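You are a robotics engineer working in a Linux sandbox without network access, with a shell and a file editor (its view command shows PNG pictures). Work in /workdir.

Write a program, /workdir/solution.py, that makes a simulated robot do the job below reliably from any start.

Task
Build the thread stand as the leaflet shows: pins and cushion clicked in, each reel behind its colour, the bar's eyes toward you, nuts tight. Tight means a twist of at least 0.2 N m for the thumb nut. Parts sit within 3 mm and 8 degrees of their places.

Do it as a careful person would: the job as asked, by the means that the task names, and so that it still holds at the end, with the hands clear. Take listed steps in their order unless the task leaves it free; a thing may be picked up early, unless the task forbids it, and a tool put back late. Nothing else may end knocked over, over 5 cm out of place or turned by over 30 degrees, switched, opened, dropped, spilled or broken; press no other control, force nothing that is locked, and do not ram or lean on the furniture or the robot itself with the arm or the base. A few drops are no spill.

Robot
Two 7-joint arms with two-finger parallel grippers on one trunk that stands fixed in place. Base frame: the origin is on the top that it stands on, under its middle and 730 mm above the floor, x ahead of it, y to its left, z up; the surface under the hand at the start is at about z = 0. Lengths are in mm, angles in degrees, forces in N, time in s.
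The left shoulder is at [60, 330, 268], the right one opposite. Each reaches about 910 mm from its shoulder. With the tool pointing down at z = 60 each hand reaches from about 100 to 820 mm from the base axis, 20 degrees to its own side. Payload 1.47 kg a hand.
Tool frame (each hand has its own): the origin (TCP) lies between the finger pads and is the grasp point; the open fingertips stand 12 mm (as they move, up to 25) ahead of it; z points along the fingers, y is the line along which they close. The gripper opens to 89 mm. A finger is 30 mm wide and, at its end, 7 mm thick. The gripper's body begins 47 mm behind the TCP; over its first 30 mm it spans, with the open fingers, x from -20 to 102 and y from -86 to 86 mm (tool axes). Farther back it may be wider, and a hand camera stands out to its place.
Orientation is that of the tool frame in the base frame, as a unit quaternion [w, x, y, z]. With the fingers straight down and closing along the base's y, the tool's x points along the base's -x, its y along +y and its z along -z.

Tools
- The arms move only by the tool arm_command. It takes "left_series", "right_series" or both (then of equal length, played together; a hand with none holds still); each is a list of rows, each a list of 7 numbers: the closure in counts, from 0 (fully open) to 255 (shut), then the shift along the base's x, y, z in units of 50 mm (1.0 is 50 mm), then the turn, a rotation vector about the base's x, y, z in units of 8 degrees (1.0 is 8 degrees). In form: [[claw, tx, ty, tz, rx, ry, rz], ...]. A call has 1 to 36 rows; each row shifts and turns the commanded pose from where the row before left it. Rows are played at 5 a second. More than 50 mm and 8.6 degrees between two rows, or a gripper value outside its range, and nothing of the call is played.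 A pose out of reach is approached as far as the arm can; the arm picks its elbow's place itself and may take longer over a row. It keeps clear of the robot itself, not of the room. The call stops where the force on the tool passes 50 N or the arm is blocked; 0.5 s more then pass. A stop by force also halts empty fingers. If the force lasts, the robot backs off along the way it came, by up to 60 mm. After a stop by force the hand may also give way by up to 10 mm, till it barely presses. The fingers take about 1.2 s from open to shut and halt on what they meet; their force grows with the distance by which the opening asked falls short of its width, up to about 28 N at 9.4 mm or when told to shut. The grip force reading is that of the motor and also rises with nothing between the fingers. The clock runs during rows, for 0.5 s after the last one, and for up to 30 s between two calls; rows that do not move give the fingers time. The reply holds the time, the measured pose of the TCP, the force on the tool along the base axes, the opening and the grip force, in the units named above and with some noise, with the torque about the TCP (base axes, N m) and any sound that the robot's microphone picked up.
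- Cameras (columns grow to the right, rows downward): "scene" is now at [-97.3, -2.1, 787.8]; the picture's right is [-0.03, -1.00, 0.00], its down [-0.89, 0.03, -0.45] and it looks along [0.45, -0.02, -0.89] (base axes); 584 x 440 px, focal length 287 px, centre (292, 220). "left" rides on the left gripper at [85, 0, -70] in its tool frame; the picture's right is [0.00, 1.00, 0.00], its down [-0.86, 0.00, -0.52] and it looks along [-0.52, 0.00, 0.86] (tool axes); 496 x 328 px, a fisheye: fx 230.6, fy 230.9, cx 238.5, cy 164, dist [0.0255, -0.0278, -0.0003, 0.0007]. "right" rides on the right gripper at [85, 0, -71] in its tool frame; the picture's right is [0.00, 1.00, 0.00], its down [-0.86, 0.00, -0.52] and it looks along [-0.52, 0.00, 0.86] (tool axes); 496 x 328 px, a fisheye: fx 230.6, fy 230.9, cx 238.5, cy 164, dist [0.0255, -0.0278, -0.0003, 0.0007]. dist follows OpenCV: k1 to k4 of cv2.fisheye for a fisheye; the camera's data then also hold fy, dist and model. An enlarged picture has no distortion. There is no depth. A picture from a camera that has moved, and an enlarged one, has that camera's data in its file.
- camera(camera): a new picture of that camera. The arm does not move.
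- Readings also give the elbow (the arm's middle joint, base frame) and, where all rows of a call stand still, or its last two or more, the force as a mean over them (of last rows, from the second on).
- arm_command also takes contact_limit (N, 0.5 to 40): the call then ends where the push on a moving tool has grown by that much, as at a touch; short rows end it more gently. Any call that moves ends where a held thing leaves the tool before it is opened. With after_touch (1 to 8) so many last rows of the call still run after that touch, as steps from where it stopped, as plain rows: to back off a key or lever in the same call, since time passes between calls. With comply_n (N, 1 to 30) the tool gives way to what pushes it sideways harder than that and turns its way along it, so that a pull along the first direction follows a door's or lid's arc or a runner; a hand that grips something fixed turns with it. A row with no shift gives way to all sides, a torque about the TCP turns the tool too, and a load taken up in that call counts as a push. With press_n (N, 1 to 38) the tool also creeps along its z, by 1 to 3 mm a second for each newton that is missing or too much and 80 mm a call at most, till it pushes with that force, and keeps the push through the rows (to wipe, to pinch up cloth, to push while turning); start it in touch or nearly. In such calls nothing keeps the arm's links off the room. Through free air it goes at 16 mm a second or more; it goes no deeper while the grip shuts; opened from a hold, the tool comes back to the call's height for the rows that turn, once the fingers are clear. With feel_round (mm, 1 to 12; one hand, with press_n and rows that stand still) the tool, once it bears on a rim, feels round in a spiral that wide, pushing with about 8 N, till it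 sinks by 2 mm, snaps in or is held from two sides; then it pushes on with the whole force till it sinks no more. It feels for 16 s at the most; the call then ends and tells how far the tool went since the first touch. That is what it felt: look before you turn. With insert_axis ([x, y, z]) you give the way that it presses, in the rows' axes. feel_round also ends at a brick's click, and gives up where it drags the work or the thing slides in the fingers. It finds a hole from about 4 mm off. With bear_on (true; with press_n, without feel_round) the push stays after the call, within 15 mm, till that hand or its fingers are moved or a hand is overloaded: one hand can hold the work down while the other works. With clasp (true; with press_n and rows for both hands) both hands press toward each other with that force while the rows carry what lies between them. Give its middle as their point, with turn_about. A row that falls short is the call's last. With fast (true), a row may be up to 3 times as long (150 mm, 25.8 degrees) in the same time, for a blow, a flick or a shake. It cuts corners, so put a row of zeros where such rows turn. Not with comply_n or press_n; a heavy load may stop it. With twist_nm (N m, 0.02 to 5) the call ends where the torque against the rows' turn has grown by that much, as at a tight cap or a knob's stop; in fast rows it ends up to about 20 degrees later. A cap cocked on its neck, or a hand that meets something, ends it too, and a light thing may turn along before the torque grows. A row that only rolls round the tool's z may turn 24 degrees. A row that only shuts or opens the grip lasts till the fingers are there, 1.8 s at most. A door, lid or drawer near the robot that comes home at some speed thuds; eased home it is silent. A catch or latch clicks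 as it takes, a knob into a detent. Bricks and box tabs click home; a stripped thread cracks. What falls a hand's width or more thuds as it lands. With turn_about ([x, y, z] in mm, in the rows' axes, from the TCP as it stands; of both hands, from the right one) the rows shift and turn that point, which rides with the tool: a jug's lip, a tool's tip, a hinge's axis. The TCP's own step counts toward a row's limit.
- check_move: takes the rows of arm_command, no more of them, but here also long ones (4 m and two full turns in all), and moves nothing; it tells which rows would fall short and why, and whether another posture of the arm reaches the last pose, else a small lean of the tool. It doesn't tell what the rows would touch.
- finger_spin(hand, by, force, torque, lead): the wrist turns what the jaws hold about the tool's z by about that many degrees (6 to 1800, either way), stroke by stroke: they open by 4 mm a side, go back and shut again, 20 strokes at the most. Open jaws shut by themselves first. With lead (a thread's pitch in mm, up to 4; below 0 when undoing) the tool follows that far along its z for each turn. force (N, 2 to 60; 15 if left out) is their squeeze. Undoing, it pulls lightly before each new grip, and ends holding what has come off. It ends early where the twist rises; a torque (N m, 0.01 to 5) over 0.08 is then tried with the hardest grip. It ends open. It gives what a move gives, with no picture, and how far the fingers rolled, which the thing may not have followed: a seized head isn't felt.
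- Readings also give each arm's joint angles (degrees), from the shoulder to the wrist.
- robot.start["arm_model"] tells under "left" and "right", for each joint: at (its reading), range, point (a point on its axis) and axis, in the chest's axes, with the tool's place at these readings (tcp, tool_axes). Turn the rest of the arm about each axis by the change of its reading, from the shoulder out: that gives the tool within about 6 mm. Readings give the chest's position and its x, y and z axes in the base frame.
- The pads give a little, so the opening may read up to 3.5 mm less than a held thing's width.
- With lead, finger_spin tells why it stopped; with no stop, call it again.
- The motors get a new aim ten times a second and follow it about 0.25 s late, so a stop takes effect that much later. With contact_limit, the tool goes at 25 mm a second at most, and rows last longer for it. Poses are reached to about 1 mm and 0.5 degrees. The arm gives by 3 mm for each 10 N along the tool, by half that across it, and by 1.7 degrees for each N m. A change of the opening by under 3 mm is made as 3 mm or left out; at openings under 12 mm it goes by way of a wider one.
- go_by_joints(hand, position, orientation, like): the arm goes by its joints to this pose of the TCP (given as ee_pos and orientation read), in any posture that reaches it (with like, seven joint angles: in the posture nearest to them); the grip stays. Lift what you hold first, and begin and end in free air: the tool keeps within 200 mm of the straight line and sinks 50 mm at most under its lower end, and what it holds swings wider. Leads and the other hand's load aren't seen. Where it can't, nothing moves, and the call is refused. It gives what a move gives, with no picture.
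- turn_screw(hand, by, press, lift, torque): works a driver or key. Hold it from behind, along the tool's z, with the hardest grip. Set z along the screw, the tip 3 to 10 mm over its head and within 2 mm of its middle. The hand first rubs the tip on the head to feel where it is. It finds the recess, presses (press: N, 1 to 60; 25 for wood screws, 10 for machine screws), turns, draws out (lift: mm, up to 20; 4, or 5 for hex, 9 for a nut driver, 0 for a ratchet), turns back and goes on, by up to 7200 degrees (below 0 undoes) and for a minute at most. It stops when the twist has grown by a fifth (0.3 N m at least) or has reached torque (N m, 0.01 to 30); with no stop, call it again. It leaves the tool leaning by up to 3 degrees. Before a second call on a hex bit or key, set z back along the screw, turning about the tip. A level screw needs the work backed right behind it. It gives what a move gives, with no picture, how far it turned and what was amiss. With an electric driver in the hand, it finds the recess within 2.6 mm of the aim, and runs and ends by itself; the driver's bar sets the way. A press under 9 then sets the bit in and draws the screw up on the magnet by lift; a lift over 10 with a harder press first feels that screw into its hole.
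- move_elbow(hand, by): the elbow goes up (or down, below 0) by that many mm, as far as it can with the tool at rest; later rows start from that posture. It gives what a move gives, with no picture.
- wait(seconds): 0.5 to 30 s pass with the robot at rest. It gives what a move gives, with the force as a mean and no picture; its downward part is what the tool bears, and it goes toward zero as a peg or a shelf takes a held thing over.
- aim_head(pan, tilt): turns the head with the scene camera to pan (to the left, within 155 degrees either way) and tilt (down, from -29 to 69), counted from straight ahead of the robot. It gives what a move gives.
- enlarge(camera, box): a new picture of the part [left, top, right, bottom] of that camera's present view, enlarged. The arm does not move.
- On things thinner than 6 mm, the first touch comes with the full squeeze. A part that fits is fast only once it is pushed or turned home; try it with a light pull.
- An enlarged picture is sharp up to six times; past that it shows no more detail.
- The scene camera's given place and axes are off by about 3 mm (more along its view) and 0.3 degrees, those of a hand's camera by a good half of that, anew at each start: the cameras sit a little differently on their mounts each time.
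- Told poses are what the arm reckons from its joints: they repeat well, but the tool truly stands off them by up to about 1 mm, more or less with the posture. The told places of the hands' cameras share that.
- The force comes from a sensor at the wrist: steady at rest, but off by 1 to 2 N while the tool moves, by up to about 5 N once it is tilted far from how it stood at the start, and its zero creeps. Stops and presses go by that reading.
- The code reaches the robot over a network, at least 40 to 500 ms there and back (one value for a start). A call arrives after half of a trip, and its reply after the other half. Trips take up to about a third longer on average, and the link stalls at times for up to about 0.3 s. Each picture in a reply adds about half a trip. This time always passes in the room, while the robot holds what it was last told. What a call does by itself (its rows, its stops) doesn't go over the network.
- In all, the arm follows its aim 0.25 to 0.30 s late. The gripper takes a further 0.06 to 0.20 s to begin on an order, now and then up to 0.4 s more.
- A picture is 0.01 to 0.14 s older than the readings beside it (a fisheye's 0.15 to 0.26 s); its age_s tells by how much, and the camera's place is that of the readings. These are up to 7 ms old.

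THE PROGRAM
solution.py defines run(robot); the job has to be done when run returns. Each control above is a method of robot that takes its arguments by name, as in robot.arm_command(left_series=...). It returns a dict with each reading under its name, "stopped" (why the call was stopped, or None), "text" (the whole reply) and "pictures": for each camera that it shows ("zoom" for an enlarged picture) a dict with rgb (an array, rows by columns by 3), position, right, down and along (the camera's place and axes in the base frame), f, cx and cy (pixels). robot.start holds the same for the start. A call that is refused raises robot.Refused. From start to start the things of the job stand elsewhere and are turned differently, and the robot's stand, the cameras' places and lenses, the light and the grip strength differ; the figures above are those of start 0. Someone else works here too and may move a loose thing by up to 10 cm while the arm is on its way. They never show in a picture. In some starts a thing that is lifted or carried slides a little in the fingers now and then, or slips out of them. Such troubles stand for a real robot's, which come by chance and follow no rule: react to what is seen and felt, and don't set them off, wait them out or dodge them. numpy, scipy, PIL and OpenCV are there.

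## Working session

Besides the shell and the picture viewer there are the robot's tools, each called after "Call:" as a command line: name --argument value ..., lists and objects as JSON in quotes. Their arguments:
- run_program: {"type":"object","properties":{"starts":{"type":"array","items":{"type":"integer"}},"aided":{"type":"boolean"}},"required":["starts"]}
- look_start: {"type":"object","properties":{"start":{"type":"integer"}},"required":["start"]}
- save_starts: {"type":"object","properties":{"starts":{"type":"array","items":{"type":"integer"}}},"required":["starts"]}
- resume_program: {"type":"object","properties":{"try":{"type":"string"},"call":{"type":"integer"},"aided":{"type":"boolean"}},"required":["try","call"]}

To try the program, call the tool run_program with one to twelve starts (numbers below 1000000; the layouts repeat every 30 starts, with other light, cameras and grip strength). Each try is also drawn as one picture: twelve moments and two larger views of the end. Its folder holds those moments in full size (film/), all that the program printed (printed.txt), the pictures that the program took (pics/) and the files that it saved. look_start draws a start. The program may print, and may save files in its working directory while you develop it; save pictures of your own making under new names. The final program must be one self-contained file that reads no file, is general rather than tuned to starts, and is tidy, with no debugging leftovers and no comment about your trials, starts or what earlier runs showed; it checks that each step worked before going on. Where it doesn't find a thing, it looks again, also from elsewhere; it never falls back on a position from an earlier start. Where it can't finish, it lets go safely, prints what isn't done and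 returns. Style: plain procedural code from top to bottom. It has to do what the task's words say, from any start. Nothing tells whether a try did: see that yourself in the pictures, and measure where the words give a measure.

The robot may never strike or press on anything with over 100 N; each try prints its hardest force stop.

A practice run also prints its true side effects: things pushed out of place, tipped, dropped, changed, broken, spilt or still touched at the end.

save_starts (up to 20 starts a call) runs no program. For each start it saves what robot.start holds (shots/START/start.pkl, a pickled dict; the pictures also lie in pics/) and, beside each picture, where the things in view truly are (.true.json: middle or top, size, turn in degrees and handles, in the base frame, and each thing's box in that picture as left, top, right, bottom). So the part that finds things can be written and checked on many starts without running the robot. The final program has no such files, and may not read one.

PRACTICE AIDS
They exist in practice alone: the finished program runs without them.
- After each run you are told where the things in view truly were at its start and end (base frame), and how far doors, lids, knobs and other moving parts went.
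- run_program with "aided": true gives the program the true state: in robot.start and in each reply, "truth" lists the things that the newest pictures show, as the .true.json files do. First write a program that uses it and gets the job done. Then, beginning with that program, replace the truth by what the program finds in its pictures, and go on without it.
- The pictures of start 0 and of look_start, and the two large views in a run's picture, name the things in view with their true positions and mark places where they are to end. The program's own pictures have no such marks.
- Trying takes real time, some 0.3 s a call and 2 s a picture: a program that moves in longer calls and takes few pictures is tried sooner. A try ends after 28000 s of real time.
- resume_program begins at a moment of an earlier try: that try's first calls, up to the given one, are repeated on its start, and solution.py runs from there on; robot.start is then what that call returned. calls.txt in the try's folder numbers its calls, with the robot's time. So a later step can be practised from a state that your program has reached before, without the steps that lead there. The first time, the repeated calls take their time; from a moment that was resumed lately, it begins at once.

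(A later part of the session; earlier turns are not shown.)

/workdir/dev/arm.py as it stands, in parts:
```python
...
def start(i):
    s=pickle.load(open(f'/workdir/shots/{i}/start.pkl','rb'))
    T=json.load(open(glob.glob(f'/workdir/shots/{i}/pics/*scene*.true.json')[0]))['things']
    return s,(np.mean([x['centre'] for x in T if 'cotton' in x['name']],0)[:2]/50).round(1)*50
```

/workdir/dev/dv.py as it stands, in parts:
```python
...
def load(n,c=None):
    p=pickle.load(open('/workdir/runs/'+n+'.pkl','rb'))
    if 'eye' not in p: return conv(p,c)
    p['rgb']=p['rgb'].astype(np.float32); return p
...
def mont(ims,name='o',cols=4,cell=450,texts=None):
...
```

```bash
cd /workdir && cat dev/tune.py dev/arm.py; ls shots | head -40; ls runs/016_start15 | head -80; cat runs/016_start15/log.txt | head -40
```

```text
exec(open('/workdir/dev/dv.py').read())
cal=pickle.load(open('/workdir/dev/cal.pkl','rb')); cr=cal['010_start16','r'][3:9]; cl=cal['010_start16','l'][3:9]
def up(p): p['eye']=p['eye']+[0,0,1.0]; return p
P=lambda a:[up(load(f'016_start15/p{i:03d}')) for i in range(a,a+3)]
O=lambda n,c=cr: up(load(n,c))
state['base']=load('016_start15/p034')['base']
def reel(v):
    R,r,t,c,h,c2=v
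    return {'profile':[(R-c,-24),(R,-24+c2),(R,-24+t-c2),(R-c,-24+t),(r,-24+t),(r,24-t),(R-c,24-t),(R,24-t+c2),(R,24-c2),(R-c,24)],'rims':[(r,-24+t),(h,24)]}
def pin(v):
    R,r,zc,zt,rt=v
    return {'profile':[(2,-37),(2.9,-36),(2.9,-26),(R,-26),(R,zc),(r,zc),(r,zt),(rt,37)],'rims':[(R,zc),(rt,37)]}
def cushion(v):
    R,z0,z1,r,r2,z2,r3,z3,r4=v
    return {'profile':[(2.9,-22),(2.9,z0),(R,z0),(R,z1),(r,z1),(r2,z2),(r3,z3),(r4,22)],'rims':[(r,z1)]}
def thimble(v):
    R,z1,r1,r2,z2,r3,z3,rt=v
    return {'profile':[(R,-11),(R,z1),(r1,z1+1),(r2,z2),(r3,z3),(rt,11)],'rims':[(rt,11)]}
def nut(v):
    R,z0,z1,h=v
    return {'profile':[(6,-8),(6,z0),(R,z0),(R,z1)],'rims':[(R,z1),(h,z1)]}
def post(v):
    R,zs,r,zt,rt=v
    return {'profile':[(R,0),(R,zs),(r,zs),(r,zt),(rt,111)],'rims':[(R,zs),(rt,111)]}
def peg(v):
    R,r1,z1,rt,zt=v
    return {'profile':[(R,0),(r1,z1),(rt,zt)],'rims':[(rt,zt)]}
J={'reel':(reel,[14.4,12.7,4.5,1,3.75,1],[(q,[275,223.3,30]) for q in P(19)]+[(O('009_start16/ra0',cl),[375,223,30]),(O('009_start16/rb0',cl),[375.5,224.5,30]),(O('009_start16/rb2',cl),[435.5,224,30])]),
'pin':(pin,[6,3,-24,33.5,1.5],[(q,[235,-265,45]) for q in P(22)]+[(O('007_start16/p0'),[300,-265,45]),(O('007_start16/p1'),[300,-265,45])]),
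'cushion':(cushion,[20,-11,0.5,19.2,19,5,16.5,14,10],[(q,[319,-288,30]) for q in P(25)]+[(O('009_start16/c0'),[419.5,-288,30])]),
'thimble':(thimble,[9,-9,8.6,8,5,7.3,8,5.4],[(q,[323.6,-401.3,11]) for q in P(28)]+[(O('011_start16/t0'),[391,-390,11]),(O('011_start16/t1'),[390.5,-391.5,149])]),
'nut':(nut,[13.1,-3,7,3.2],[(q,[414.6,-265.1,14]) for q in P(31)]+[(O('011_start16/n00'),[512,-264,14])]),
'post':(post,[6.5,89,3,109,2],[(q,on_base(POST_FEET[1])+[-.5,-.3,1]) for q in P(34)]),
'peg':(peg,[6,5.7,11,4,14],[(q,on_base(PEG_FOOT)+[0,-.5,1]) for q in P(37)])}
ims=[]
for kind in sys.argv[1:]:
    fn,v,obs=J[kind]; v=np.array(v,float); obs=[[q,np.array(p,float)] for q,p in obs]
    def sc(v,blur):
        SHAPES[kind]=fn(v); s=0
        for q,p in obs:
            px,n=edge_pixels(q,*outline(kind,p,LEVEL,q['eye'])); r=np.clip(edge_response(q,blur,px,n),0,1)[in_view(q,px)]; s+=r.mean()
        return s/len(obs)
    for it,(st,blur) in enumerate([(.4,3),(.3,2),(.2,2),(.15,1.5),(.1,1),(.1,1),(.05,1)]):
        SHAPES[kind]=fn(v)
        for o in obs: o[1]=fit([o[0]],kind,o[1],LEVEL,[2,2,0,0,0,0],reaches=(8,5,3) if it<2 else (3,2))['place']
        for k in range(len(v)):
            c=[v+np.eye(len(v))[k]*st*d for d in (0,-1,1,-2,2)]; v=c[int(np.argmax([sc(x,blur) for x in c]))]
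    print(kind,v,round(sc(v,1),2)); print('   ',[o[1][:2].round(1).tolist() for o in obs],'dz',[round(fit([q],kind,p,LEVEL,[3,3,5,0,0,0])['place'][2]-p[2],1).item() for q,p in obs])
    for q,p in (obs[1],obs[-1]): ims.append(draw(q,[dict(kind=kind,place=p,rot=LEVEL)],3))
mont(ims,cols=5,cell=380)
import pickle,numpy as np,json,glob
from scipy.spatial.transform import Rotation as Rot
from scipy.optimize import least_squares
np.set_printoptions(precision=0,suppress=True,linewidth=200)
def fk(m,q):
    R=np.eye(3); t=np.zeros(3); P=[];A=[]
    for p,a,d in zip(np.array(m['point']),np.array(m['axis']),np.array(q)-m['at']):
        P.append(R@p+t);A.append(R@a); Q=Rot.from_rotvec(np.radians(d)*a/np.linalg.norm(a)).as_matrix()
        t=t+R@(p-Q@p); R=R@Q
    o=np.array([0,0,268.])
    return np.array(P)+o,np.array(A),R@m['tcp']+t+o,R@np.array(m['tool_axes']).T
def body(m,q):
    P,A,tcp,T=fk(m,q); w=P[4]; corner=w+342.5*A[4]*np.sign(A[4]@(P[3]-w))
    return np.vstack([np.linspace(corner,w,12),np.linspace(P[3],corner,3),np.linspace(P[1],P[3],5),[w+(P[6]-w)*[1,1,0]]]),tcp,T
def clear(m,q,reels):
    B,tcp,T=body(m,q); fx=reels[0]-35
    cab=np.hypot(np.maximum(fx-B[:,0],0),np.maximum(655-B[:,2],0)).min()
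    return cab,B[:,1].min()-(reels[1]-955),tcp
def tool(yaw,lean=0): return Rot.from_euler('z',yaw,degrees=True).as_matrix()@np.diag([-1.,1,-1])@Rot.from_euler('y',lean,degrees=True).as_matrix()
def ik(m,p,R,like):
    def f(q):
        _,_,tcp,T=fk(m,q); return np.r_[tcp-p,Rot.from_matrix(T@R.T).as_rotvec()*200,(q-like)*0.01]
    return least_squares(f,np.array(like,float)).x
def start(i):
    s=pickle.load(open(f'/workdir/shots/{i}/start.pkl','rb'))
    T=json.load(open(glob.glob(f'/workdir/shots/{i}/pics/*scene*.true.json')[0]))['things']
    return s,(np.mean([x['centre'] for x in T if 'cotton' in x['name']],0)[:2]/50).round(1)*50
0
1
10
11
12
13
14
15
16
17
18
19
2
20
21
22
23
24
25
26
27
28
29
3
4
5
6
7
8
9
calls.txt
film
film.png
log.txt
p000.pkl
p001.pkl
p002.pkl
p003.pkl
p004.pkl
p005.pkl
p006.pkl
p007.pkl
p008.pkl
p009.pkl
p010.pkl
p011.pkl
p012.pkl
p013.pkl
p014.pkl
p015.pkl
p016.pkl
p017.pkl
p018.pkl
p019.pkl
p020.pkl
p021.pkl
p022.pkl
p023.pkl
p024.pkl
p025.pkl
p026.pkl
p027.pkl
p028.pkl
p029.pkl
p030.pkl
p031.pkl
p032.pkl
p033.pkl
p034.pkl
p035.pkl
p036.pkl
p037.pkl
p038.pkl
p039.pkl
p040.pkl
p041.pkl
pics
printed.txt
solution.py
  1    1.8 arm unfold_arms | l [319.5   8.2 240.1] d[-0.4 -0.1  0.1] y-0 g88.8 F[ 0.  -0.1  0.1] J3 22 J7 -133 E[ 39 318 565]  
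  2    5.9 arm unfold_arms | l [329.9 365.3 229.4] d[-0.1  0.3 -0.6] y-0 g88.8 F[ 0.1 -0.3  0.1] J3 -24 J7 -170 E[-93 415 509]  
  3    8.3 go_ raise_elbow<unfold_arms | l [329.4 364.9 229.8] d[-0.6 -0.1 -0.2] y90 g88.8 F[0.1 0.  0.1] J3 -7 J7 -92 E[-94 339 523]  
  4   11.6 go_ raise_elbow<unfold_arms | r [ 329.8 -364.6  229.9] d[-158.4  -12.6  -55.9] y-90 g88.8 F[ 0.1 -0.3  0. ] J3 -8 J7 -92 E[ -94 -342  523]  
elbows True
  5   11.6 enl table_pictures<face_base scene p000  
  6   11.6 enl table_pictures<face_base scene p001  
  7   11.6 enl table_pictures<face_base scene p002  
  8   18.0 arm slide_base<face_base | l [237.  106.1 170.7] d[-0.6 -0.4  0.4] y4 g45.2 F[ 0.1 -0.3  0. ] J3 7 J7 -129 E[-32 409 540] | r [ 254.2 -123.2  170.5] d[ 0.1 -0.3  0.2] y-176 g44.8 F[ 0.  -0.1  0. ] J3 44 J7 14 E[-130 -290  494]  
  9   22.1 arm slide_base<face_base | l [237.3 106.8  95.7] d[-0.3  0.3  0.4] y4 g45.2 F[0.  0.  0.3] J3 8 J7 -128 E[  5 374 557] | r [ 254.4 -123.3   95.2] d[ 0.3 -0.4 -0.1] y-176 g44.8 F[ 0.2 -0.3  0.1] J3 55 J7 13 E[ -91 -278  520]  
 10   24.1 arm set_gap<slide_base<face_base | l [236.9 108.8  95.3] d[-0.7  2.3  0. ] y4 g12.8 F[-0.6  5.4  2. ] J3 8 J7 -128 E[  4 374 557] | r [ 254.6 -120.7   95.7] d[0.5 2.2 0.4] y-176 g12.8 F[-0.3  6.9  0. ] J3 56 J7 13 E[ -90 -279  520]  
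 11   30.0 arm slide_base<face_base | l [160.5 -47.4  94.8] d[-0.1  4.7  2.8] y92 g12.8 F[-1.5 14.  12. ] J3 40 J7 -15 E[ 64 286 562] | r [391.  -51.3  94.2] d[ 0.6 -7.5  2.2] y-89 g12.8 F[ -5.  -15.4  11.7] J3 57 J7 -40 E[ 150 -311  551]  
 12   32.8 arm set_gap<slide_base<face_base | l [160.5 -47.4  94.7] d[ 0.   0.  -0.1] y92 g44.8 F[ 0.  -0.1  0.1] J3 40 J7 -15 E[ 64 286 562] | r [391.  -51.3  94.2] d[0. 0. 0.] y-88 g44.8 F[ 0.  -0.1  0. ] J3 57 J7 -40 E[ 150 -311  551]  
 13   37.0 arm park<slide_base<face_base | l [329.4 360.2 227.5] d[-0.6 -4.8 -2.5] y90 g44.8 F[-0.1  0.  -0.1] J3 -20 J7 -83 E[-94 394 515] | r [ 329.2 -357.8  228.2] d[-0.8  7.2 -1.8] y-90 g44.8 F[ 0.1  0.  -0.1] J3 13 J7 -107 E[ -82 -257  519]  
 14   38.7 arm park<table_pictures<face_base | l [330.3 365.1 229.9] d[ 0.3  0.1 -0.1] y90 g44.8 F[ 0.1 -0.3  0.2] J3 -20 J7 -84 E[-95 394 514] | r [ 330.4 -365.7  230.2] d[ 0.4 -0.7  0.2] y-90 g44.8 F[0.4 0.  0.3] J3 14 J7 -107 E[ -79 -255  520]  
 15   38.7 enl table_pictures<face_base scene p003  
 16   38.7 enl table_pictures<face_base scene p004  
 17   38.7 enl table_pictures<face_base scene p005  
 18   47.1 arm slide_base<face_base | l [395.8 -61.6 170.8] d[-0.  -0.  -0.1] y88 g44.8 F[ 0.4 -0.1 -0.1] J3 11 J7 -41 E[141 252 544] | r [165.3 -53.  171.3] d[-0.7 -0.2  0.4] y88 g44.8 F[ 0.1 -0.3  0. ] J3 58 J7 101 E[-197 -181  252]  
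 19   51.2 arm slide_base<face_base | l [395.9 -61.8  95.6] d[ 0.1 -0.2 -0.3] y88 g44.8 F[ 0.4 -0.2  0.1] J3 11 J7 -39 E[165 232 529] | r [166.  -52.6  96.6] d[-0.   0.2  0.7] y88 g44.8 F[-0.1 -0.2  0.1] J3 74 J7 105 E[-215 -216  253]  
 20   53.3 arm set_gap<slide_base<face_base | l [392.2 -62.   94.9] d[-3.6 -0.4 -1. ] y88 g12.8 F[-5.4  0.4  0.7] J3 11 J7 -39 E[164 232 529] | r [163.3 -52.2  96.3] d[-2.7  0.6  0.4] y88 g12.8 F[-8.3 -2.   1.6] J3 73 J7 105 E[-215 -217  254]  
 21   60.1 arm slide_base<face_base | l [323.3  97.9  94.4] d[ 5.3 -1.1  2.4] y180 g12.8 F[9.2 1.2 1.8] J3 5 J7 41 E[ 59 325 566] | r [ 315.  -130.9   95.5] d[-3.   0.1  3.5] y-180 g12.8 F[-11.8  -2.7  12.2] J3 50 J7 19 E[  -5 -279  554]  
 22   62.4 arm set_gap<slide_base<face_base | l [323.3  97.9  94.3] d[ 0.   0.  -0.1] y180 g44.8 F[0.3 0.  0. ] J3 5 J7 41 E[ 59 325 566] | r [ 315.  -130.9   95.5] d[0. 0. 0.] y-180 g44.8 F[ 0.  -0.3 -0.2] J3 50 J7 19 E[  -5 -279  554]  
 23   66.9 arm park<slide_base<face_base | l [324.7 365.8 227.4] d[-5.3  0.8 -2.6] y90 g44.8 F[ 0.2 -0.2  0. ] J3 -35 J7 -69 E[-87 480 479] | r [ 333.3 -365.1  226.5] d[ 3.3 -0.1 -3.5] y-90 g44.8 F[ 0.   0.  -0.2] J3 -9 J7 -92 E[ -88 -345  526]  
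 24   68.6 arm park<table_pictures<face_base | l [330.2 364.8 230. ] d[ 0.2 -0.2  0. ] y90 g44.8 F[ 0.  -0.2  0. ] J3 -36 J7 -70 E[-80 480 484]  
 25   68.6 enl table_pictures<face_base scene p006  
 26   68.6 enl table_pictures<face_base scene p007  
 27   68.6 enl table_pictures<face_base scene p008  
base [281.6 -16.1   2.5] -94.15 [(array([276., -14.,  64.]), -94.0, 0)]
 28   74.3 arm travel<calibrate | l [291.2 -18.  202.4] d[-0.3 -1.2 -0.1] y6 g44.8 F[ 0.  -0.1  0. ] J3 -30 J7 -113 E[ 86 333 565]  
 29   74.3 enl calibrate left p009  
 30   76.8 arm travel<calibrate | l [256.1 -14.2  87.8] d[-0.5  0.1  0.3] y-4 g44.8 F[0.2 0.1 0.1] J3 -29 J7 -124 E[ 86 284 561]  
 31   76.8 enl calibrate left p010  
 32   81.6 arm travel<calibrate | l [235.5 -33.1 187.4] d[ 0.3 -0.3 -0.1] y86 g44.8 F[ 0.5 -0.2  0. ] J3 -16 J7 -27 E[ 74 335 565]  
 33   81.6 enl calibrate left p011  
 34   86.1 arm travel<calibrate | l [192.3  -9.6 187.8] d[ 0.5 -0.   0.3] y176 g44.8 F[0.1 0.  0.1] J3 -7 J7 66 E[ 56 370 563]  
 35   86.1 enl calibrate left p012  
 36   90.1 arm travel<calibrate | l [238.4   6.8 187.4] d[ 0.3 -0.3 -0.1] y-114 g44.8 F[ 0.2 -0.1  0. ] J3 0 J7 127 E[ 43 360 564]  
 37   90.1 enl calibrate left p013  
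 38   96.5 arm park<calibrate | l [330.5 366.  229.9] d[ 0.5  1.  -0.1] y90 g44.8 F[ 0.3 -0.1 -0.1] J3 -49 J7 -48 E[-13 596 381]  
```

View /workdir/start0/pics/000_scene.png

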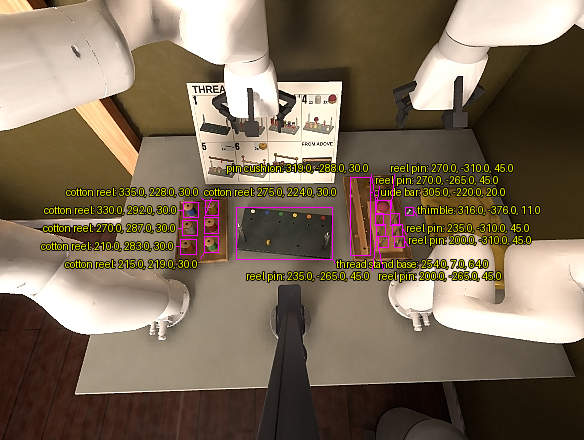

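```bash
cd /workdir && cat > /tmp/a.py <<'E'
exec(open('/workdir/dev/dv.py').read())
ims=[load(f'016_start15/p{i:03d}')['rgb'][:,:,::-1].astype(np.uint8) for i in (6,7,8)]
print([i.shape for i in ims])
mont(ims,cols=3,cell=620)
p=load('016_start15/p008')
for t in p['truth']: print(t)
E
python /tmp/a.py; cat runs/016_start15/printed.txt | head; sed -n 40,200p runs/016_start15/log.txt | cut -c1-200
```

```text
[(440, 584, 3), (440, 584, 3), (440, 584, 3)]
{'name': 'thread stand base', 'centre': [276.0, -14.0, 64.0], 'size': [270.0, 136.0, 127.0], 'yaw': -94.0, 'tilt': 0, 'foot_top_z': [0.0, 127.0]}
{'name': 'cotton reel', 'centre': [275.0, 223.0, 30.0], 'size': [29.0, 29.0, 48.0], 'yaw': 0.0, 'tilt': 0, 'foot_top_z': [6.0, 54.0]}
{'name': 'cotton reel', 'centre': [215.0, 287.0, 30.0], 'size': [29.0, 29.0, 48.0], 'yaw': 0.0, 'tilt': 0, 'foot_top_z': [6.0, 54.0]}
{'name': 'cotton reel', 'centre': [335.0, 223.0, 30.0], 'size': [29.0, 29.0, 48.0], 'yaw': 0.0, 'tilt': 0, 'foot_top_z': [6.0, 54.0]}
{'name': 'cotton reel', 'centre': [215.0, 223.0, 30.0], 'size': [29.0, 29.0, 48.0], 'yaw': 0.0, 'tilt': 0, 'foot_top_z': [6.0, 54.0]}
{'name': 'cotton reel', 'centre': [335.0, 287.0, 30.0], 'size': [29.0, 29.0, 48.0], 'yaw': 0.0, 'tilt': 0, 'foot_top_z': [6.0, 54.0]}
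{'name': 'cotton reel', 'centre': [275.0, 287.0, 30.0], 'size': [29.0, 29.0, 48.0], 'yaw': 0.0, 'tilt': 0, 'foot_top_z': [6.0, 54.0]}
{'name': 'thimble', 'centre': [324.0, -401.0, 11.0], 'size': [18.0, 18.0, 22.0], 'yaw': 119.0, 'tilt': 0, 'foot_top_z': [0.0, 22.0]}
{'name': 'guide bar', 'centre': [305.0, -220.0, 20.0], 'size': [260.0, 26.0, 12.0], 'yaw': 0.0, 'tilt': 0, 'foot_top_z': [14.0, 26.0]}
{'name': 'reel pin', 'centre': [200.0, -265.0, 45.0], 'size': [12.0, 12.0, 74.0], 'yaw': 0.0, 'tilt': 0, 'foot_top_z': [8.0, 82.0]}
{'name': 'reel pin', 'centre': [200.0, -310.0, 45.0], 'size': [12.0, 12.0, 74.0], 'yaw': 0.0, 'tilt': 0, 'foot_top_z': [8.0, 82.0]}
{'name': 'reel pin', 'centre': [235.0, -265.0, 45.0], 'size': [12.0, 12.0, 74.0], 'yaw': 0.0, 'tilt': 0, 'foot_top_z': [8.0, 82.0]}
{'name': 'reel pin', 'centre': [235.0, -310.0, 45.0], 'size': [12.0, 12.0, 74.0], 'yaw': 0.0, 'tilt': 0, 'foot_top_z': [8.0, 82.0]}
{'name': 'reel pin', 'centre': [270.0, -265.0, 45.0], 'size': [12.0, 12.0, 74.0], 'yaw': 0.0, 'tilt': 0, 'foot_top_z': [8.0, 82.0]}
{'name': 'reel pin', 'centre': [270.0, -310.0, 45.0], 'size': [12.0, 12.0, 74.0], 'yaw': 0.0, 'tilt': 0, 'foot_top_z': [8.0, 82.0]}
{'name': 'pin cushion', 'centre': [319.0, -288.0, 30.0], 'size': [40.0, 40.0, 44.0], 'yaw': 0.0, 'tilt': 0, 'foot_top_z': [8.0, 52.0]}
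 38   96.5 arm park<calibrate | l [330.5 366.  229.9] d[ 0.5  1.  -0.1] y90 g44.8 F[ 0.3 -0.1 -0.1] J3 -49 J7 -48 E[-13 596 381]  
cal True [0.92, 2.08, -3.12, -0.1, -0.21, -0.21]
base [275.6 -13.4   0. ] -94.23 [(array([276., -14.,  64.]), -94.0, 0)]
 39  100.2 arm travel<calibrate | r [285.9 -13.5 200.3] d[0.3 0.7 0.3] y-14 g44.8 F[ 0.  -0.3  0. ] J3 15 J7 -115 E[  34 -333  565]  
 40  100.2 enl calibrate right p014  
 41  102.7 arm travel<calibrate | r [251.  -10.6  85.4] d[0.4 1.  0.4] y-4 g44.8 F[ 0.2 -0.3 -0.1] J3 18 J7 -118 E[  71 -299  564]  
 42  102.7 enl calibrate right p015  
 43  107.5 arm travel<calibrate | r [233.    9.6 185.9] d[ 0.8 -0.2  0.9] y-94 g44.8 F[ 0.1 -0.5  0.1] J3 30 J7 -31 E[  14 -328  562]  
 44  107.5 enl calibrate right p016  
 45  112.0 arm travel<calibrate | r [186.   -7.2 185.6] d[ 0.2 -0.4  0.6] y176 g44.8 F[ 0.2 -0.4 -0.1] J3 45 J7 52 E[ -61 -334  540]  
 46  112.0 enl calibrate right p017  
 47  115.9 arm travel<calibrate | r [228.9 -29.8 185.1] d[-0.3  0.3  0.1] y106 g44.8 F[ 0.4 -0.2  0.2] J3 53 J7 107 E[ -91 -293  522]  
 48  115.9 enl calibrate right p018  
 49  122.5 arm park<calibrate | r [ 329.5 -366.   229.7] d[-0.5 -1.  -0.3] y-90 g44.8 F[ 0.  -0.1 -0.1] J3 -27 J7 -78 E[ -92 -428  505]  
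cal True [-1.64, -0.73, 2.21, -0.13, 0.21, -0.17]
base [275.8 -13.3   0. ] -93.9 [(array([276., -14.,  64.]), -94.0, 0)]
 50  124.3 arm set_gap | l [330.5 365.8 229.8] d[ 0.5  0.8 -0.2] y90 g49.6 F[ 0.4 -0.1  0. ] J3 -49 J7 -49 E[-13 595 381] | r [ 329.5 -366.   229.6] d[-0.5 -1.  -0.4] y-90 g49.6 F[ 0.1  0.1 -0.2] J3 -
 51  127.2 arm travel<views | l [275.3 223.8  99.4] d[0.3 0.8 0.4] y60 g49.6 F[0.3 0.  0.1] J3 -63 J7 -50 E[ 77 595 402]  
 52  127.2 enl views left p019  
 53  132.9 arm travel<views | l [274.9 223.7  99.6] d[-0.1  0.7  0.6] y170 g49.6 F[ 0.5 -0.1  0.2] J3 -41 J7 42 E[  2 500 505]  
 54  132.9 enl views left p020  
 55  137.3 arm travel<views | l [275.4 223.7 133.9] d[ 0.4  0.7 -0.1] y-120 g49.6 F[0.5 0.2 0.1] J3 -20 J7 99 E[-49 460 512]  
 56  137.3 enl views left p021  
 57  143.6 arm park | l [330.8 367.  229.5] d[ 0.8  2.  -0.5] y90 g49.6 F[ 0.3 -0.1  0.1] J3 -49 J7 -46 E[  0 605 364]  
 58  146.3 arm travel<views | r [ 234.3 -265.8  126.6] d[-0.7 -0.8 -0.4] y-60 g49.6 F[ 0.3 -0.3 -0.1] J3 -18 J7 -86 E[-126 -481  445]  
 59  146.3 enl views right p022  
 60  151.5 arm travel<views | r [ 234.8 -266.   126.8] d[-0.2 -1.  -0.2] y-170 g49.6 F[ 0.3 -0.2  0.3] J3 12 J7 1 E[-171 -362  453]  
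 61  151.5 enl views right p023  
 62  155.6 arm travel<views | r [ 234.6 -266.5  162.1] d[-0.4 -1.5  0.1] y120 g49.6 F[ 0.2  0.  -0.1] J3 26 J7 56 E[-191 -274  418]  
 63  155.6 enl views right p024  
 64  162.7 arm travel<views | r [ 317.9 -289.7  126.6] d[-1.1 -1.7 -0.4] y-60 g49.6 F[ 0.3 -0.1  0.1] J3 -22 J7 -98 E[ -52 -414  531]  
 65  162.7 enl views right p025  
 66  168.0 arm travel<views | r [ 317.9 -290.   126.4] d[-1.1 -2.  -0.6] y-170 g49.6 F[0.2 0.1 0. ] J3 4 J7 -4 E[ -64 -337  539]  
 67  168.0 enl views right p026  
 68  172.0 arm travel<views | r [ 318.  -290.1  161.3] d[-1.  -2.1 -0.7] y120 g49.6 F[ 0.5 -0.4  0.2] J3 19 J7 56 E[ -89 -286  522]  
 69  172.0 enl views right p027  
 70  179.3 arm travel<views | r [ 323.3 -401.5   89.9] d[-0.7 -0.5 -0.1] y-60 g49.6 F[ 0.2 -0.2 -0.1] J3 -40 J7 -114 E[ -39 -401  540]  
 71  179.3 enl views right p028  
 72  185.0 arm travel<views | r [ 322.8 -401.4   89.5] d[-1.2 -0.4 -0.5] y-170 g49.6 F[ 0.1 -0.5 -0.2] J3 -11 J7 -20 E[ -21 -332  554]  
 73  185.0 enl views right p029  
 74  189.4 arm travel<views | r [ 323.1 -401.3  124.7] d[-0.9 -0.3 -0.3] y120 g49.6 F[0. 0. 0.] J3 6 J7 42 E[ -40 -287  545]  
 75  189.4 enl views right p030  
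 76  196.9 arm travel<views | r [ 414.5 -271.3   89.6] d[-1.5 -1.3 -0.4] y-60 g49.6 F[ 0.2 -0.2  0.2] J3 -16 J7 -108 E[  79 -337  565]  
 77  196.9 enl views right p031  
 78  202.6 arm travel<views | r [ 414.  -271.6   89.3] d[-2.  -1.6 -0.7] y-170 g49.6 F[ 0.4 -0.2  0.1] J3 1 J7 -1 E[  76 -327  565]  
 79  202.6 enl views right p032  
 80  207.1 arm travel<views | r [ 413.8 -271.2  124.2] d[-2.2 -1.2 -0.8] y120 g49.6 F[ 0.4 -0.5  0.2] J3 12 J7 66 E[  49 -319  565]  
 81  207.1 enl views right p033  
 82  214.1 arm travel<views | r [ 307.3 -133.8  171.4] d[-2.6 -2.9 -0.6] y-60 g49.6 F[ 0.1 -0.2  0. ] J3 -4 J7 -80 E[   0 -389  554]  
 83  214.1 enl views right p034  
 84  219.0 arm travel<views | r [ 310.8 -130.5  172.4] d[0.9 0.4 0.4] y-170 g49.6 F[ 0.3 -0.5  0. ] J3 17 J7 21 E[ -26 -347  553]  
 85  219.0 enl views right p035  
 86  222.8 arm travel<views | r [ 310.5 -130.6  207.4] d[0.6 0.3 0.4] y120 g49.6 F[ 0.1 -0.4 -0.2] J3 28 J7 84 E[ -59 -321  541]  
 87  222.8 enl views right p036  
 88  229.7 arm travel<views | r [316.4 -60.4 156.4] d[1.8 0.7 1.4] y-60 g49.6 F[ 0.3 -0.2  0. ] J3 7 J7 -75 E[  43 -335  565]  
 89  229.7 enl views right p037  
 90  234.6 arm travel<views | r [315.7 -60.  156.5] d[1.1 1.1 1.5] y-170 g49.6 F[ 0.3 -0.2  0.3] J3 22 J7 31 E[  30 -322  564]  
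 91  234.6 enl views right p038  
 92  238.4 arm travel<views | r [316.  -60.6 191.4] d[1.4 0.5 1.4] y120 g49.6 F[ 0.4 -0.2 -0.3] J3 30 J7 97 E[   3 -317  560]  
 93  238.4 enl views right p039  
 94  242.1 arm travel | r [ 246.2 -220.3  141.3] d[ 1.2 -0.3  1.3] y-180 g49.6 F[ 0.3 -0.2  0.2] J3 3 J7 28 E[-114 -418  493]  
 95  242.1 enl  right p040  
 96  244.8 arm travel | r [ 356.7 -220.1  142. ] d[ 1.7 -0.1  2. ] y-180 g49.6 F[ 0.2 -0.2  0. ] J3 -3 J7 22 E[   0 -360  558]  
 97  244.8 enl  right p041  
 98  249.2 arm park | r [ 332.  -365.3  231.2] d[ 2.  -0.3  1.2] y-90 g49.6 F[ 0.1 -0.1  0.1] J3 -32 J7 -73 E[ -86 -459  493]  
real 212.65193629264832 cpu 5.593325478
```

View /workdir/pics/o.png

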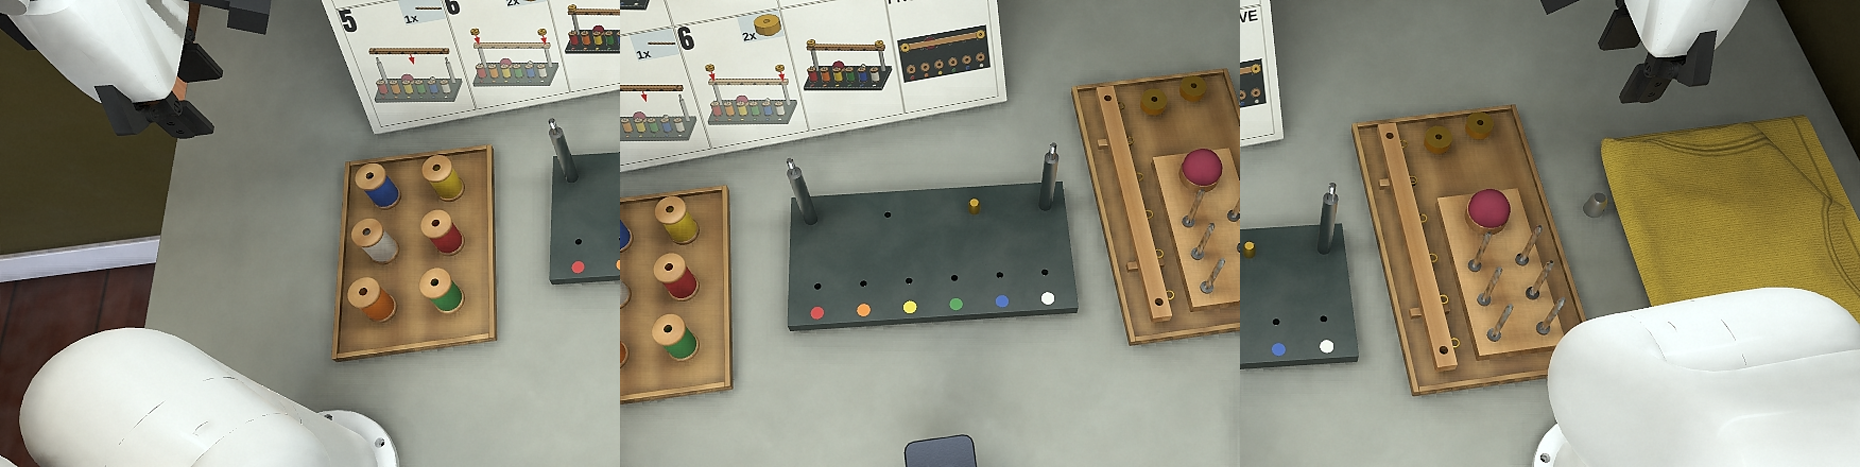

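```bash
cd /workdir && ls runs/008_start16 runs/010_start18 | head -30; cat runs/008_start16/printed.txt | cut -c1-260 | head -40; echo; cut -c1-250 runs/010_start18/log.txt 2>/dev/null | head -60
```

```text
runs/008_start16:
calls.txt
film
film.png
pics
printed.txt
solution.py

runs/010_start18:
calls.txt
film
film.png
l0.pkl
l0.png
l1.pkl
l1.png
l2.pkl
l2.png
l3.pkl
l3.png
l4.pkl
l4.png
l5.pkl
l5.png
l6.pkl
l6.png
l7.pkl
l7.png
l8.pkl
l8.png
a r t 4.7 [300.1 -20.5 159.7] [-0.2  0.1  0. ] F [0.0, 0.0, 0.3] g 22.4  
0 [ 0.1 -0.5 -0.3] [-0.2  0.1  0. ] [69.6, -9.9, -17.1, 139.1, -3.8, 50.7, -124.8]
wait [ 0.1  0.4 -0.5] [0. 0. 0.] [69.7, -9.9, -17.1, 139.2, -3.7, 50.4, -124.8]
0+1 [ 0.1  0.4 -0.5] [0. 0. 0.] [69.7, -9.9, -17.1, 139.2, -3.7, 50.4, -124.8]
0+1 [ 0.1  0.4 -0.5] [0. 0. 0.] [69.7, -9.9, -17.1, 139.2, -3.7, 50.4, -124.8]
0+1 [ 1.2  0.3 -0.4] [0. 0. 0.] [69.6, -9.8, -17.2, 139.1, -3.7, 50.4, -125.0]
0+1 [ 1.1  0.4 -0.4] [0. 0. 0.] [69.6, -9.8, -17.2, 139.1, -3.7, 50.4, -125.0]
0+1 [ 1.1  0.4 -0.4] [0. 0. 0.] [69.6, -9.8, -17.2, 139.1, -3.7, 50.4, -125.0]
0+1 [ 1.1  0.4 -0.4] [0. 0. 0.] [69.6, -9.8, -17.2, 139.1, -3.7, 50.4, -125.0]
0+1 [2.4 0.3 0.5] [0. 0. 0.] [69.5, -9.8, -17.2, 138.9, -3.7, 50.5, -125.1]
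0+1 [2.3 0.3 0.4] [0. 0. 0.] [69.5, -9.8, -17.2, 138.9, -3.7, 50.5, -125.1]
0-1 [2.3 0.4 0.5] [0. 0. 0.] [69.5, -9.8, -17.2, 138.9, -3.7, 50.5, -125.1]
0-1 [2.3 0.3 0.4] [0. 0. 0.] [69.5, -9.8, -17.2, 138.9, -3.7, 50.5, -125.1]
0-1 [1.2 0.5 0.5] [0. 0. 0.] [69.6, -9.9, -17.1, 139.0, -3.7, 50.5, -125.0]
0-1 [1.3 0.4 0.5] [0. 0. 0.] [69.6, -9.9, -17.1, 139.0, -3.7, 50.5, -125.0]
0-1 [1.3 0.5 0.5] [0. 0. 0.] [69.6, -9.9, -17.1, 139.0, -3.7, 50.5, -125.0]
0-1 [0.2 0.5 0.4] [0. 0. 0.] [69.6, -10.0, -17.0, 139.1, -3.7, 50.5, -124.8]
0-1 [0.3 0.4 0.4] [0. 0. 0.] [69.6, -10.0, -17.0, 139.1, -3.7, 50.5, -124.8]
0-1 [0.3 0.4 0.4] [0. 0. 0.] [69.6, -10.0, -17.0, 139.1, -3.7, 50.5, -124.8]
2+1 [0.3 0.4 0.4] [0. 0. 0.] [69.6, -10.0, -17.0, 139.1, -3.7, 50.5, -124.8]
2+1 [0.3 0.4 0.4] [0. 0. 0.] [69.6, -10.0, -17.0, 139.1, -3.7, 50.5, -124.8]
2+1 [0.3 0.4 0.4] [0. 0. 0.] [69.6, -10.0, -17.0, 139.1, -3.7, 50.5, -124.8]
2+1 [0.4 0.5 1.5] [0. 0. 0.] [69.6, -10.1, -17.0, 139.0, -3.8, 50.7, -124.8]
2+1 [0.4 0.5 1.4] [0. 0. 0.] [69.6, -10.1, -17.0, 139.0, -3.8, 50.7, -124.8]
2+1 [0.4 0.5 1.4] [0. 0. 0.] [69.6, -10.1, -17.0, 139.0, -3.8, 50.7, -124.8]
2+1 [0.3 0.5 2.5] [0. 0. 0.] [69.6, -10.2, -17.0, 138.9, -3.8, 50.9, -124.8]
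2+1 [0.3 0.5 2.4] [0. 0. 0.] [69.6, -10.2, -17.0, 138.9, -3.8, 50.9, -124.8]
2-1 [0.3 0.5 2.5] [0. 0. 0.] [69.6, -10.2, -17.0, 138.9, -3.8, 50.9, -124.8]
2-1 [0.3 0.5 2.4] [0. 0. 0.] [69.6, -10.2, -17.0, 138.9, -3.8, 50.9, -124.8]
2-1 [0.2 0.3 1.2] [0. 0. 0.] [69.6, -10.1, -17.0, 139.0, -3.8, 50.7, -124.8]
2-1 [0.2 0.3 1.3] [0. 0. 0.] [69.6, -10.1, -17.0, 139.0, -3.8, 50.7, -124.8]
2-1 [0.2 0.3 1.3] [0. 0. 0.] [69.6, -10.1, -17.0, 139.0, -3.8, 50.7, -124.8]
2-1 [0.4 0.6 0.3] [0. 0. 0.] [69.6, -10.0, -17.0, 139.1, -3.7, 50.5, -124.8]
2-1 [0.4 0.6 0.4] [0. 0. 0.] [69.6, -10.0, -17.0, 139.1, -3.7, 50.5, -124.8]
2-1 [0.4 0.6 0.4] [0. 0. 0.] [69.6, -10.0, -17.0, 139.1, -3.7, 50.5, -124.8]
up [-0.1 -0.2 10. ] [0.1 0.  0. ] [69.4, -11.1, -16.8, 138.4, -4.0, 52.2, -124.6]
down [ 0.  -0.2  0.3] [0. 0. 0.] [69.4, -10.1, -16.8, 139.2, -3.7, 50.5, -124.8]
up [-0.5  0.3 10.2] [0.1 0.  0. ] [69.3, -11.1, -16.5, 138.4, -3.9, 52.3, -124.6]
down [ 0.  -0.1  0.1] [0. 0. 0.] [69.2, -10.0, -16.7, 139.2, -3.7, 50.5, -124.9]
up [-0.4  0.3  9.7] [0. 0. 0.] [69.1, -11.0, -16.4, 138.4, -3.9, 52.2, -124.6]
```

```bash
cd /workdir && cat dev/lib0.py | head -70; grep -rh "heard" runs/*/printed.txt runs/*/log.txt | cut -c1-330 | head -8
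```

```text
import numpy as np, cv2, pickle
from scipy.spatial.transform import Rotation as Rot
S={}
def quat2R(q): return Rot.from_quat([q[1],q[2],q[3],q[0]]).as_matrix()
def R2quat(R):
    q=Rot.from_matrix(R).as_quat(); return [float(q[3]),float(q[0]),float(q[1]),float(q[2])]
DOWN=np.array([[-1.,0,0],[0,1,0],[0,0,-1]])
def Rz(a): return Rot.from_euler('z',a,degrees=True).as_matrix()
def Ry(a): return Rot.from_euler('y',a,degrees=True).as_matrix()
def Rx(a): return Rot.from_euler('x',a,degrees=True).as_matrix()
def init(robot):
    S['robot']=robot; S['r']=robot.start; S['claw']={'left':0,'right':0}; S['n']=0
def pose(h): return np.array(S['r'][h+'_ee_pos'],float), quat2R(S['r'][h+'_orientation'])
def show(tag,h,r=None):
    r=r or S['r']
    p,R=pose(h)
    print(tag,h,'t',r['time_s'],'p',p,'rv',Rot.from_matrix(R@DOWN.T).as_rotvec(degrees=True).round(1),'F',r[h+'_contact_force'],'M',r[h+'_moment'],'gap',r[h+'_finger_gap'],r[h+'_grip_force'],'J',r[h+'_joint angles'],'stop',r['stopped'],[l for l in r['text'].split('\n') if not l.startswith(('left_','right_','time_s','chest','head'))])
def rows_to(h,p,R=None,claw=None,step=45,n=None):
    p0,R0=pose(h)
    if R is None: R=R0
    if claw is None: claw=S['claw'][h]
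    d=np.array(p,float)-p0; w=Rot.from_matrix(R@R0.T).as_rotvec(degrees=True)
    k=n or int(max(1,np.ceil(np.linalg.norm(d)/step),np.ceil(np.linalg.norm(w)/8.0)))
    return [[claw,*(d/k/50).tolist(),*(w/k/8).tolist()] for _ in range(k)]
def cmd(h,rows,**kw):
    S['r']=S['robot'].arm_command(**{h+'_series':rows},**kw); S['claw'][h]=rows[-1][0]; return S['r']
def move(h,p,R=None,claw=None,step=45,n=None,**kw):
    return cmd(h,rows_to(h,p,R,claw,step,n),**kw)
def keep(name,pic):
    pickle.dump(pic,open(name+'.pkl','wb')); cv2.imwrite(name+'.png',pic['rgb'][:,:,::-1])
def snap(c,name):
    r=S['robot'].camera(camera=c); keep(name,r['pictures'][c]); return r
def zoom(c,box,name):
    r=S['robot'].enlarge(camera=c,box=box); keep(name,r['pictures']['zoom']); return r
def project(pic,P):
    d=np.asarray(P,float)-pic['position']
    x,y,z=d@pic['right'],d@pic['down'],d@pic['along']
    if pic.get('model')=='fisheye':
        r=np.hypot(x,y)+1e-9; t=np.arctan2(r,z); k=pic['dist']
        td=t*(1+k[0]*t**2+k[1]*t**4+k[2]*t**6+k[3]*t**8)
        return np.stack([pic['cx']+pic['f']*td*x/r,pic['cy']+pic['fy']*td*y/r],-1)
    return np.stack([pic['cx']+pic['f']*x/z,pic['cy']+pic['f']*y/z],-1)
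def campic(h):
    p,R=pose(h); s=S['robot'].start; p0=np.array(s[h+'_ee_pos']); R0=quat2R(s[h+'_orientation']); c=dict(s['pictures'][h]); Q=R@R0.T
    c['position']=p+Q@(c['position']-p0)
    for k in ('right','down','along'): c[k]=Q@c[k]
    return c
def zoom_at(h,P,rad,name):
    c=campic(h); u=project(c,P); w=c['f']*rad/np.linalg.norm(np.array(P)-c['position'])
    return zoom(h,[int(round(v)) for v in [max(0,u[0]-w),max(0,u[1]-w),min(496,u[0]+w),min(328,u[1]+w)]],name)
np.set_printoptions(precision=1,suppress=True,linewidth=200)
def grip(h,c,n=1): return cmd(h,[[c,0,0,0,0,0,0]]*n)
def truth(name):
    r=S['robot'].camera(camera='scene')
    T=r['truth']; T=T['things'] if isinstance(T,dict) else T
    return [(t['centre'],t['yaw'],t['tilt']) for t in T if t['name']==name]
def show(tag,h,r=None):
    r=r or S['r']
    p,R=pose(h)
    ex=[l for l in r['text'].split('\n') if not l.startswith(('left_','right_','time_s','chest','head','left joints allow','right joints allow'))]
    print(tag,h[0],'t',r['time_s'],p,Rot.from_matrix(R@DOWN.T).as_rotvec(degrees=True).round(1),'F',r[h+'_contact_force'],'g',r[h+'_finger_gap'],r['stopped'] or '',ex or '')
def fine(h,p,R,n=3,tol=.25):
    for i in range(n):
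        move(h,p,R)
        if np.linalg.norm(pose(h)[0]-p)<tol: break
AIM={}
def sync(h): AIM[h]=pose(h)
def go(h,*pts,R=None,claw=None,step=45,**kw):
    if h not in AIM: sync(h)
    p0,R0=AIM[h]; rows=[]
g r t 37.6 [332.1  73.9  44. ] [-0.8 -0.3 -8.5] F [-0.4, 0.0, 0.6] g 6.1 stopped in row 3 (right hand): it sank and bears again, or is held from two sides; the commanded pose is now the measured one ['the right tool went since the first touch: [0.3, -1.1, -45.8]', 'heard: snap', 'stopped in row 3 (right hand): it sank and bears 
g r t 101.6 [400.9  39.4  40.6] [ 0.8  0.9 -5.4] F [0.3, -0.6, 0.7] g 40.0 stopped in row 3 (right hand): it sank and bears again, or is held from two sides; the commanded pose is now the measured one ['the right tool went since the first touch: [-1.3, -2.4, -19.4]', 'heard: snap', 'stopped in row 3 (right hand): it sank and bea
g r t 21.3 [337.3 116.3  43.6] [  0.1   0.5 -36. ] F [-1.0, -0.9, -0.1] g 6.1  row 3 (right hand): it sank and bears again, or is held from two sides ['the right tool went since the first touch: [-0.2, -0.4, -8.5]', 'heard: snap']
g r t 47.1 [332.   73.4  43.7] [ -0.7  -0.2 -35.9] F [0.2, 0.6, 1.4] g 6.1  row 3 (right hand): it sank and bears again, or is held from two sides ['the right tool went since the first touch: [-3.0, -2.3, -11.4]', 'heard: snap']
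g r t 71.0 [326.1  30.8  43.5] [  0.    0.2 -35.7] F [0.4, -0.4, 0.8] g 6.1  row 3 (right hand): it sank and bears again, or is held from two sides ['the right tool went since the first touch: [0.1, 0.2, -7.8]', 'heard: snap']
g r t 93.4 [320.5 -11.5  43.4] [ -0.5   0.3 -35.5] F [-8.4, -11.0, 26.9] g 6.1  ['heard: snap']
g r t 146.2 [309.7 -98.   43.8] [  0.    0.5 -36.4] F [-0.3, 0.7, 1.6] g 5.6  row 3 (right hand): it sank and bears again, or is held from two sides ['the right tool went since the first touch: [2.7, -3.5, -11.1]', 'heard: snap']
spin r t 266.8 [ 379.  -112.6  162.5] [  -0.1    0.1 -128.3] F [0.1, 0.1, -0.2] g 0.0 the grip shut on nothing ['heard: thud', 'fingers rolled: 1020.0', 'strokes: 6']
```

```bash
cd /workdir && grep -v "^[0-2][+-]1\|^up\|^down" runs/009_start16/printed.txt | cut -c1-215 | head -70; python - <<'E'
import pickle
s=pickle.load(open('/workdir/shots/0/start.pkl','rb')); print(list(s.keys()))
E
```

```text
c r t 6.7 [ 299.6 -264.7   82.1] [-0.1  0.1 -0.1] F [-0.2, -0.1, -0.1] g 6.1  
e r t 11.3 [338.6 119.4  92.8] [ 0.1  0.  -8. ] F [0.2, -0.3, -0.1] g 6.1  
   resync [ 0.4  0.2 20.1]
f r t 12.8 [338.  119.3  90.1] [ 0.   0.1 -8. ] F [-0.3, -0.3, 0.5] g 6.1 stopped in row 3 (right hand): the force on the tool changed by as much as was asked; the commanded pose now lies on the row's line, as far a
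g r t 15.6 [340.9 119.6  69.5] [ 0.  -0.2 -8.1] F [-1.1, -5.7, 16.3] g 6.1  
   resync [ 0.2  0.3 -4. ]
pull r t 16.8 [341.1 119.9  69.5] [ 0.  -0.2 -8.1] F [-0.2, -0.3, 0.8] g 6.1 stopped in row 2 (right hand): the force on the tool changed by as much as was asked; the commanded pose now lies on the row's line, as fa
h r t 18.1 [341.1 119.8  69.5] [ 0.  -0.2 -8.1] F [-0.2, 0.1, 0.0] g 18.9  
c r t 24.8 [ 299.  -310.7   82.6] [ 0.1 -0.1 -0.1] F [-0.2, 0.0, 0.0] g 6.1  
e r t 29.5 [331.3  75.2  92. ] [-0.1  0.  -8.3] F [-0.3, 0.2, -0.5] g 6.1  
   resync [-0.1 -1.  19.6]
f r t 31.1 [331.4  74.5  89.6] [-0.1  0.  -8.3] F [-0.5, -0.2, 0.1] g 6.1 stopped in row 4 (right hand): the force on the tool changed by as much as was asked; the commanded pose now lies on the row's line, as far a
g r t 37.6 [332.1  73.9  44. ] [-0.8 -0.3 -8.5] F [-0.4, 0.0, 0.6] g 6.1 stopped in row 3 (right hand): it sank and bears again, or is held from two sides; the commanded pose is now the measured one ['the right tool
   resync [ 0.  0. -4.]
pull r t 39.0 [332.1  73.9  44. ] [-0.8 -0.3 -8.5] F [-0.2, -0.1, -0.3] g 6.1 stopped in row 3 (right hand): the force on the tool changed by as much as was asked; the commanded pose now lies on the row's line, as f
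h r t 40.2 [332.1  73.9  43.9] [-0.8 -0.3 -8.5] F [-0.1, 0.1, -0.2] g 18.9  
c r t 47.0 [ 335.7 -265.    82.8] [-0.2  0.   0. ] F [0.1, 0.0, -0.1] g 6.1  
e r t 51.9 [327.8  31.2  92.6] [ 0.   0.  -7.9] F [0.0, -0.2, -0.7] g 6.1  
   resync [ 0.5 -1.  20.3]
f r t 53.3 [327.4  31.   90.3] [-0.1  0.1 -7.9] F [0.0, -0.2, 0.1] g 6.1 stopped in row 3 (right hand): the force on the tool changed by as much as was asked; the commanded pose now lies on the row's line, as far al
g r t 70.7 [329.7  32.4  86.8] [-0.1 -0.2 -9.1] F [-0.2, -1.5, 5.2] g 6.1  ['the right tool went since the first touch: [2.0, 0.8, -3.8]']
   resync [-1.1 -1.  -3.9]
pull r t 72.2 [328.6  31.4  86.9] [-0.1 -0.1 -8.9] F [-0.1, -0.1, -0.2] g 6.1 stopped in row 4 (right hand): the force on the tool changed by as much as was asked; the commanded pose now lies on the row's line, as f
h r t 74.3 [327.7  32.8  86.9] [-0.1 -0.1 -8.9] F [-0.1, 0.1, -0.3] g 18.9  
[([380.0, 125.0, 21.0], -96.0, 93), ([331.0, 74.0, 42.0], -3.0, 1), ([279.0, 38.0, 16.0], 137.0, 112), ([335.0, -310.0, 45.0], 0.0, 0), ([370.0, -265.0, 45.0], 0.0, 0), ([370.0, -310.0, 45.0], 0.0, 0)]
   resync [-0.5  1.2 10.3]
touch r t 81.2 [360.   -4.1  40.3] [-0.1 -0.1 -8.9] F [0.1, 0.0, 0.2] g 0.0 stopped in row 7 (right hand): the force on the tool changed by as much as was asked; the commanded pose now lies on the row's line, as far
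cush r t 89.0 [ 419.6 -288.3   47.9] [0.1 0.2 0.2] F [0.1, -0.2, 0.0] g 40.0  
   resync [ 0.6  0.6 25.8]
f r t 97.6 [401.9  41.1  60.8] [ 0.2  0.3 -7.7] F [-1.2, -2.3, 1.5] g 40.0 stopped in row 2 (right hand): the force on the tool changed by as much as was asked; the commanded pose now lies on the row's line, as far 
g r t 101.6 [400.9  39.4  40.6] [ 0.8  0.9 -5.4] F [0.3, -0.6, 0.7] g 40.0 stopped in row 3 (right hand): it sank and bears again, or is held from two sides; the commanded pose is now the measured one ['the right to
[([399.0, 41.0, 27.0], -6.0, 0)]
c l t 113.3 [374.4 224.   64. ] [ 0.3  0.2 10.2] F [0.1, -0.4, 0.3] g 28.5  
e l t 116.8 [337.1 120.3 140.7] [ 0.2  0.  -7.9] F [0.3, -0.2, 0.0] g 28.5  
   resync [-0.3  0.6 17.2]
f l t 120.4 [337.3 119.7  82.2] [ 0.2  0.1 -7.9] F [-0.5, -0.7, 0.7] g 26.9 stopped in row 14 (left hand): the force on the tool changed by as much as was asked; the commanded pose now lies on the row's line, as far
h l t 121.6 [337.3 119.7  82.2] [ 0.1  0.  -7.9] F [-0.3, -0.3, 0.3] g 37.1  
c l t 128.0 [315.2 286.3  64.8] [ 0.  -0.2  9.8] F [-0.1, -0.2, 0.3] g 28.5  
e l t 133.5 [331.4  75.1 140.5] [-0.1  0.  -7.8] F [0.3, 0.0, -0.2] g 28.5  
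   resync [ 0.9 -1.2 12.2]
f l t 137.2 [332.4  74.3  77.2] [-0.1  0.  -7.8] F [0.0, -0.2, 0.5] g 28.0 stopped in row 15 (left hand): the force on the tool changed by as much as was asked; the commanded pose now lies on the row's line, as far 
h l t 138.7 [331.4  75.4  77.3] [-0.1  0.  -7.8] F [-0.3, -0.1, 0.2] g 37.1  
c l t 144.4 [433.8 223.1  64.6] [ 0.  -0.1 10. ] F [-0.2, 0.1, 0.5] g 28.5  
e l t 148.3 [324.1  32.7 140.3] [ 0.2 -0.1 -8.3] F [-0.1, -0.2, 0.1] g 28.5  
   resync [-1.2  1.1  9. ]
f l t 152.2 [324.2  33.1  74. ] [ 0.2 -0.1 -8.3] F [-0.2, -0.3, 0.4] g 28.0 stopped in row 15 (left hand): the force on the tool changed by as much as was asked; the commanded pose now lies on the row's line, as far
h l t 153.5 [324.4  32.3  74.4] [ 0.1 -0.1 -8.1] F [-0.9, -1.4, 1.2] g 36.8  
[([266.0, 129.0, 24.0], -165.0, 180), ([332.0, 75.0, 43.0], -30.0, 2), ([325.0, 33.0, 40.0], -22.0, 0), ([315.0, 223.0, 30.0], 0.0, 0), ([435.0, 287.0, 30.0], 0.0, 0), ([375.0, 287.0, 30.0], 0.0, 0)]
['stopped', 'text', 'time_s', 'left_ee_pos', 'left_orientation', 'left_contact_force', 'left_moment', 'left_finger_gap', 'left_grip_force', 'left_joint angles', 'left_elbow', 'right_ee_pos', 'right_orientation', 'right_contact_force', 'right_moment', 'right_finger_gap', 'right_grip_force', 'right_joint angles', 'right_elbow', 'chest position', 'chest axes', 'head pan, tilt', 'pictures', 'arm_model']
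```

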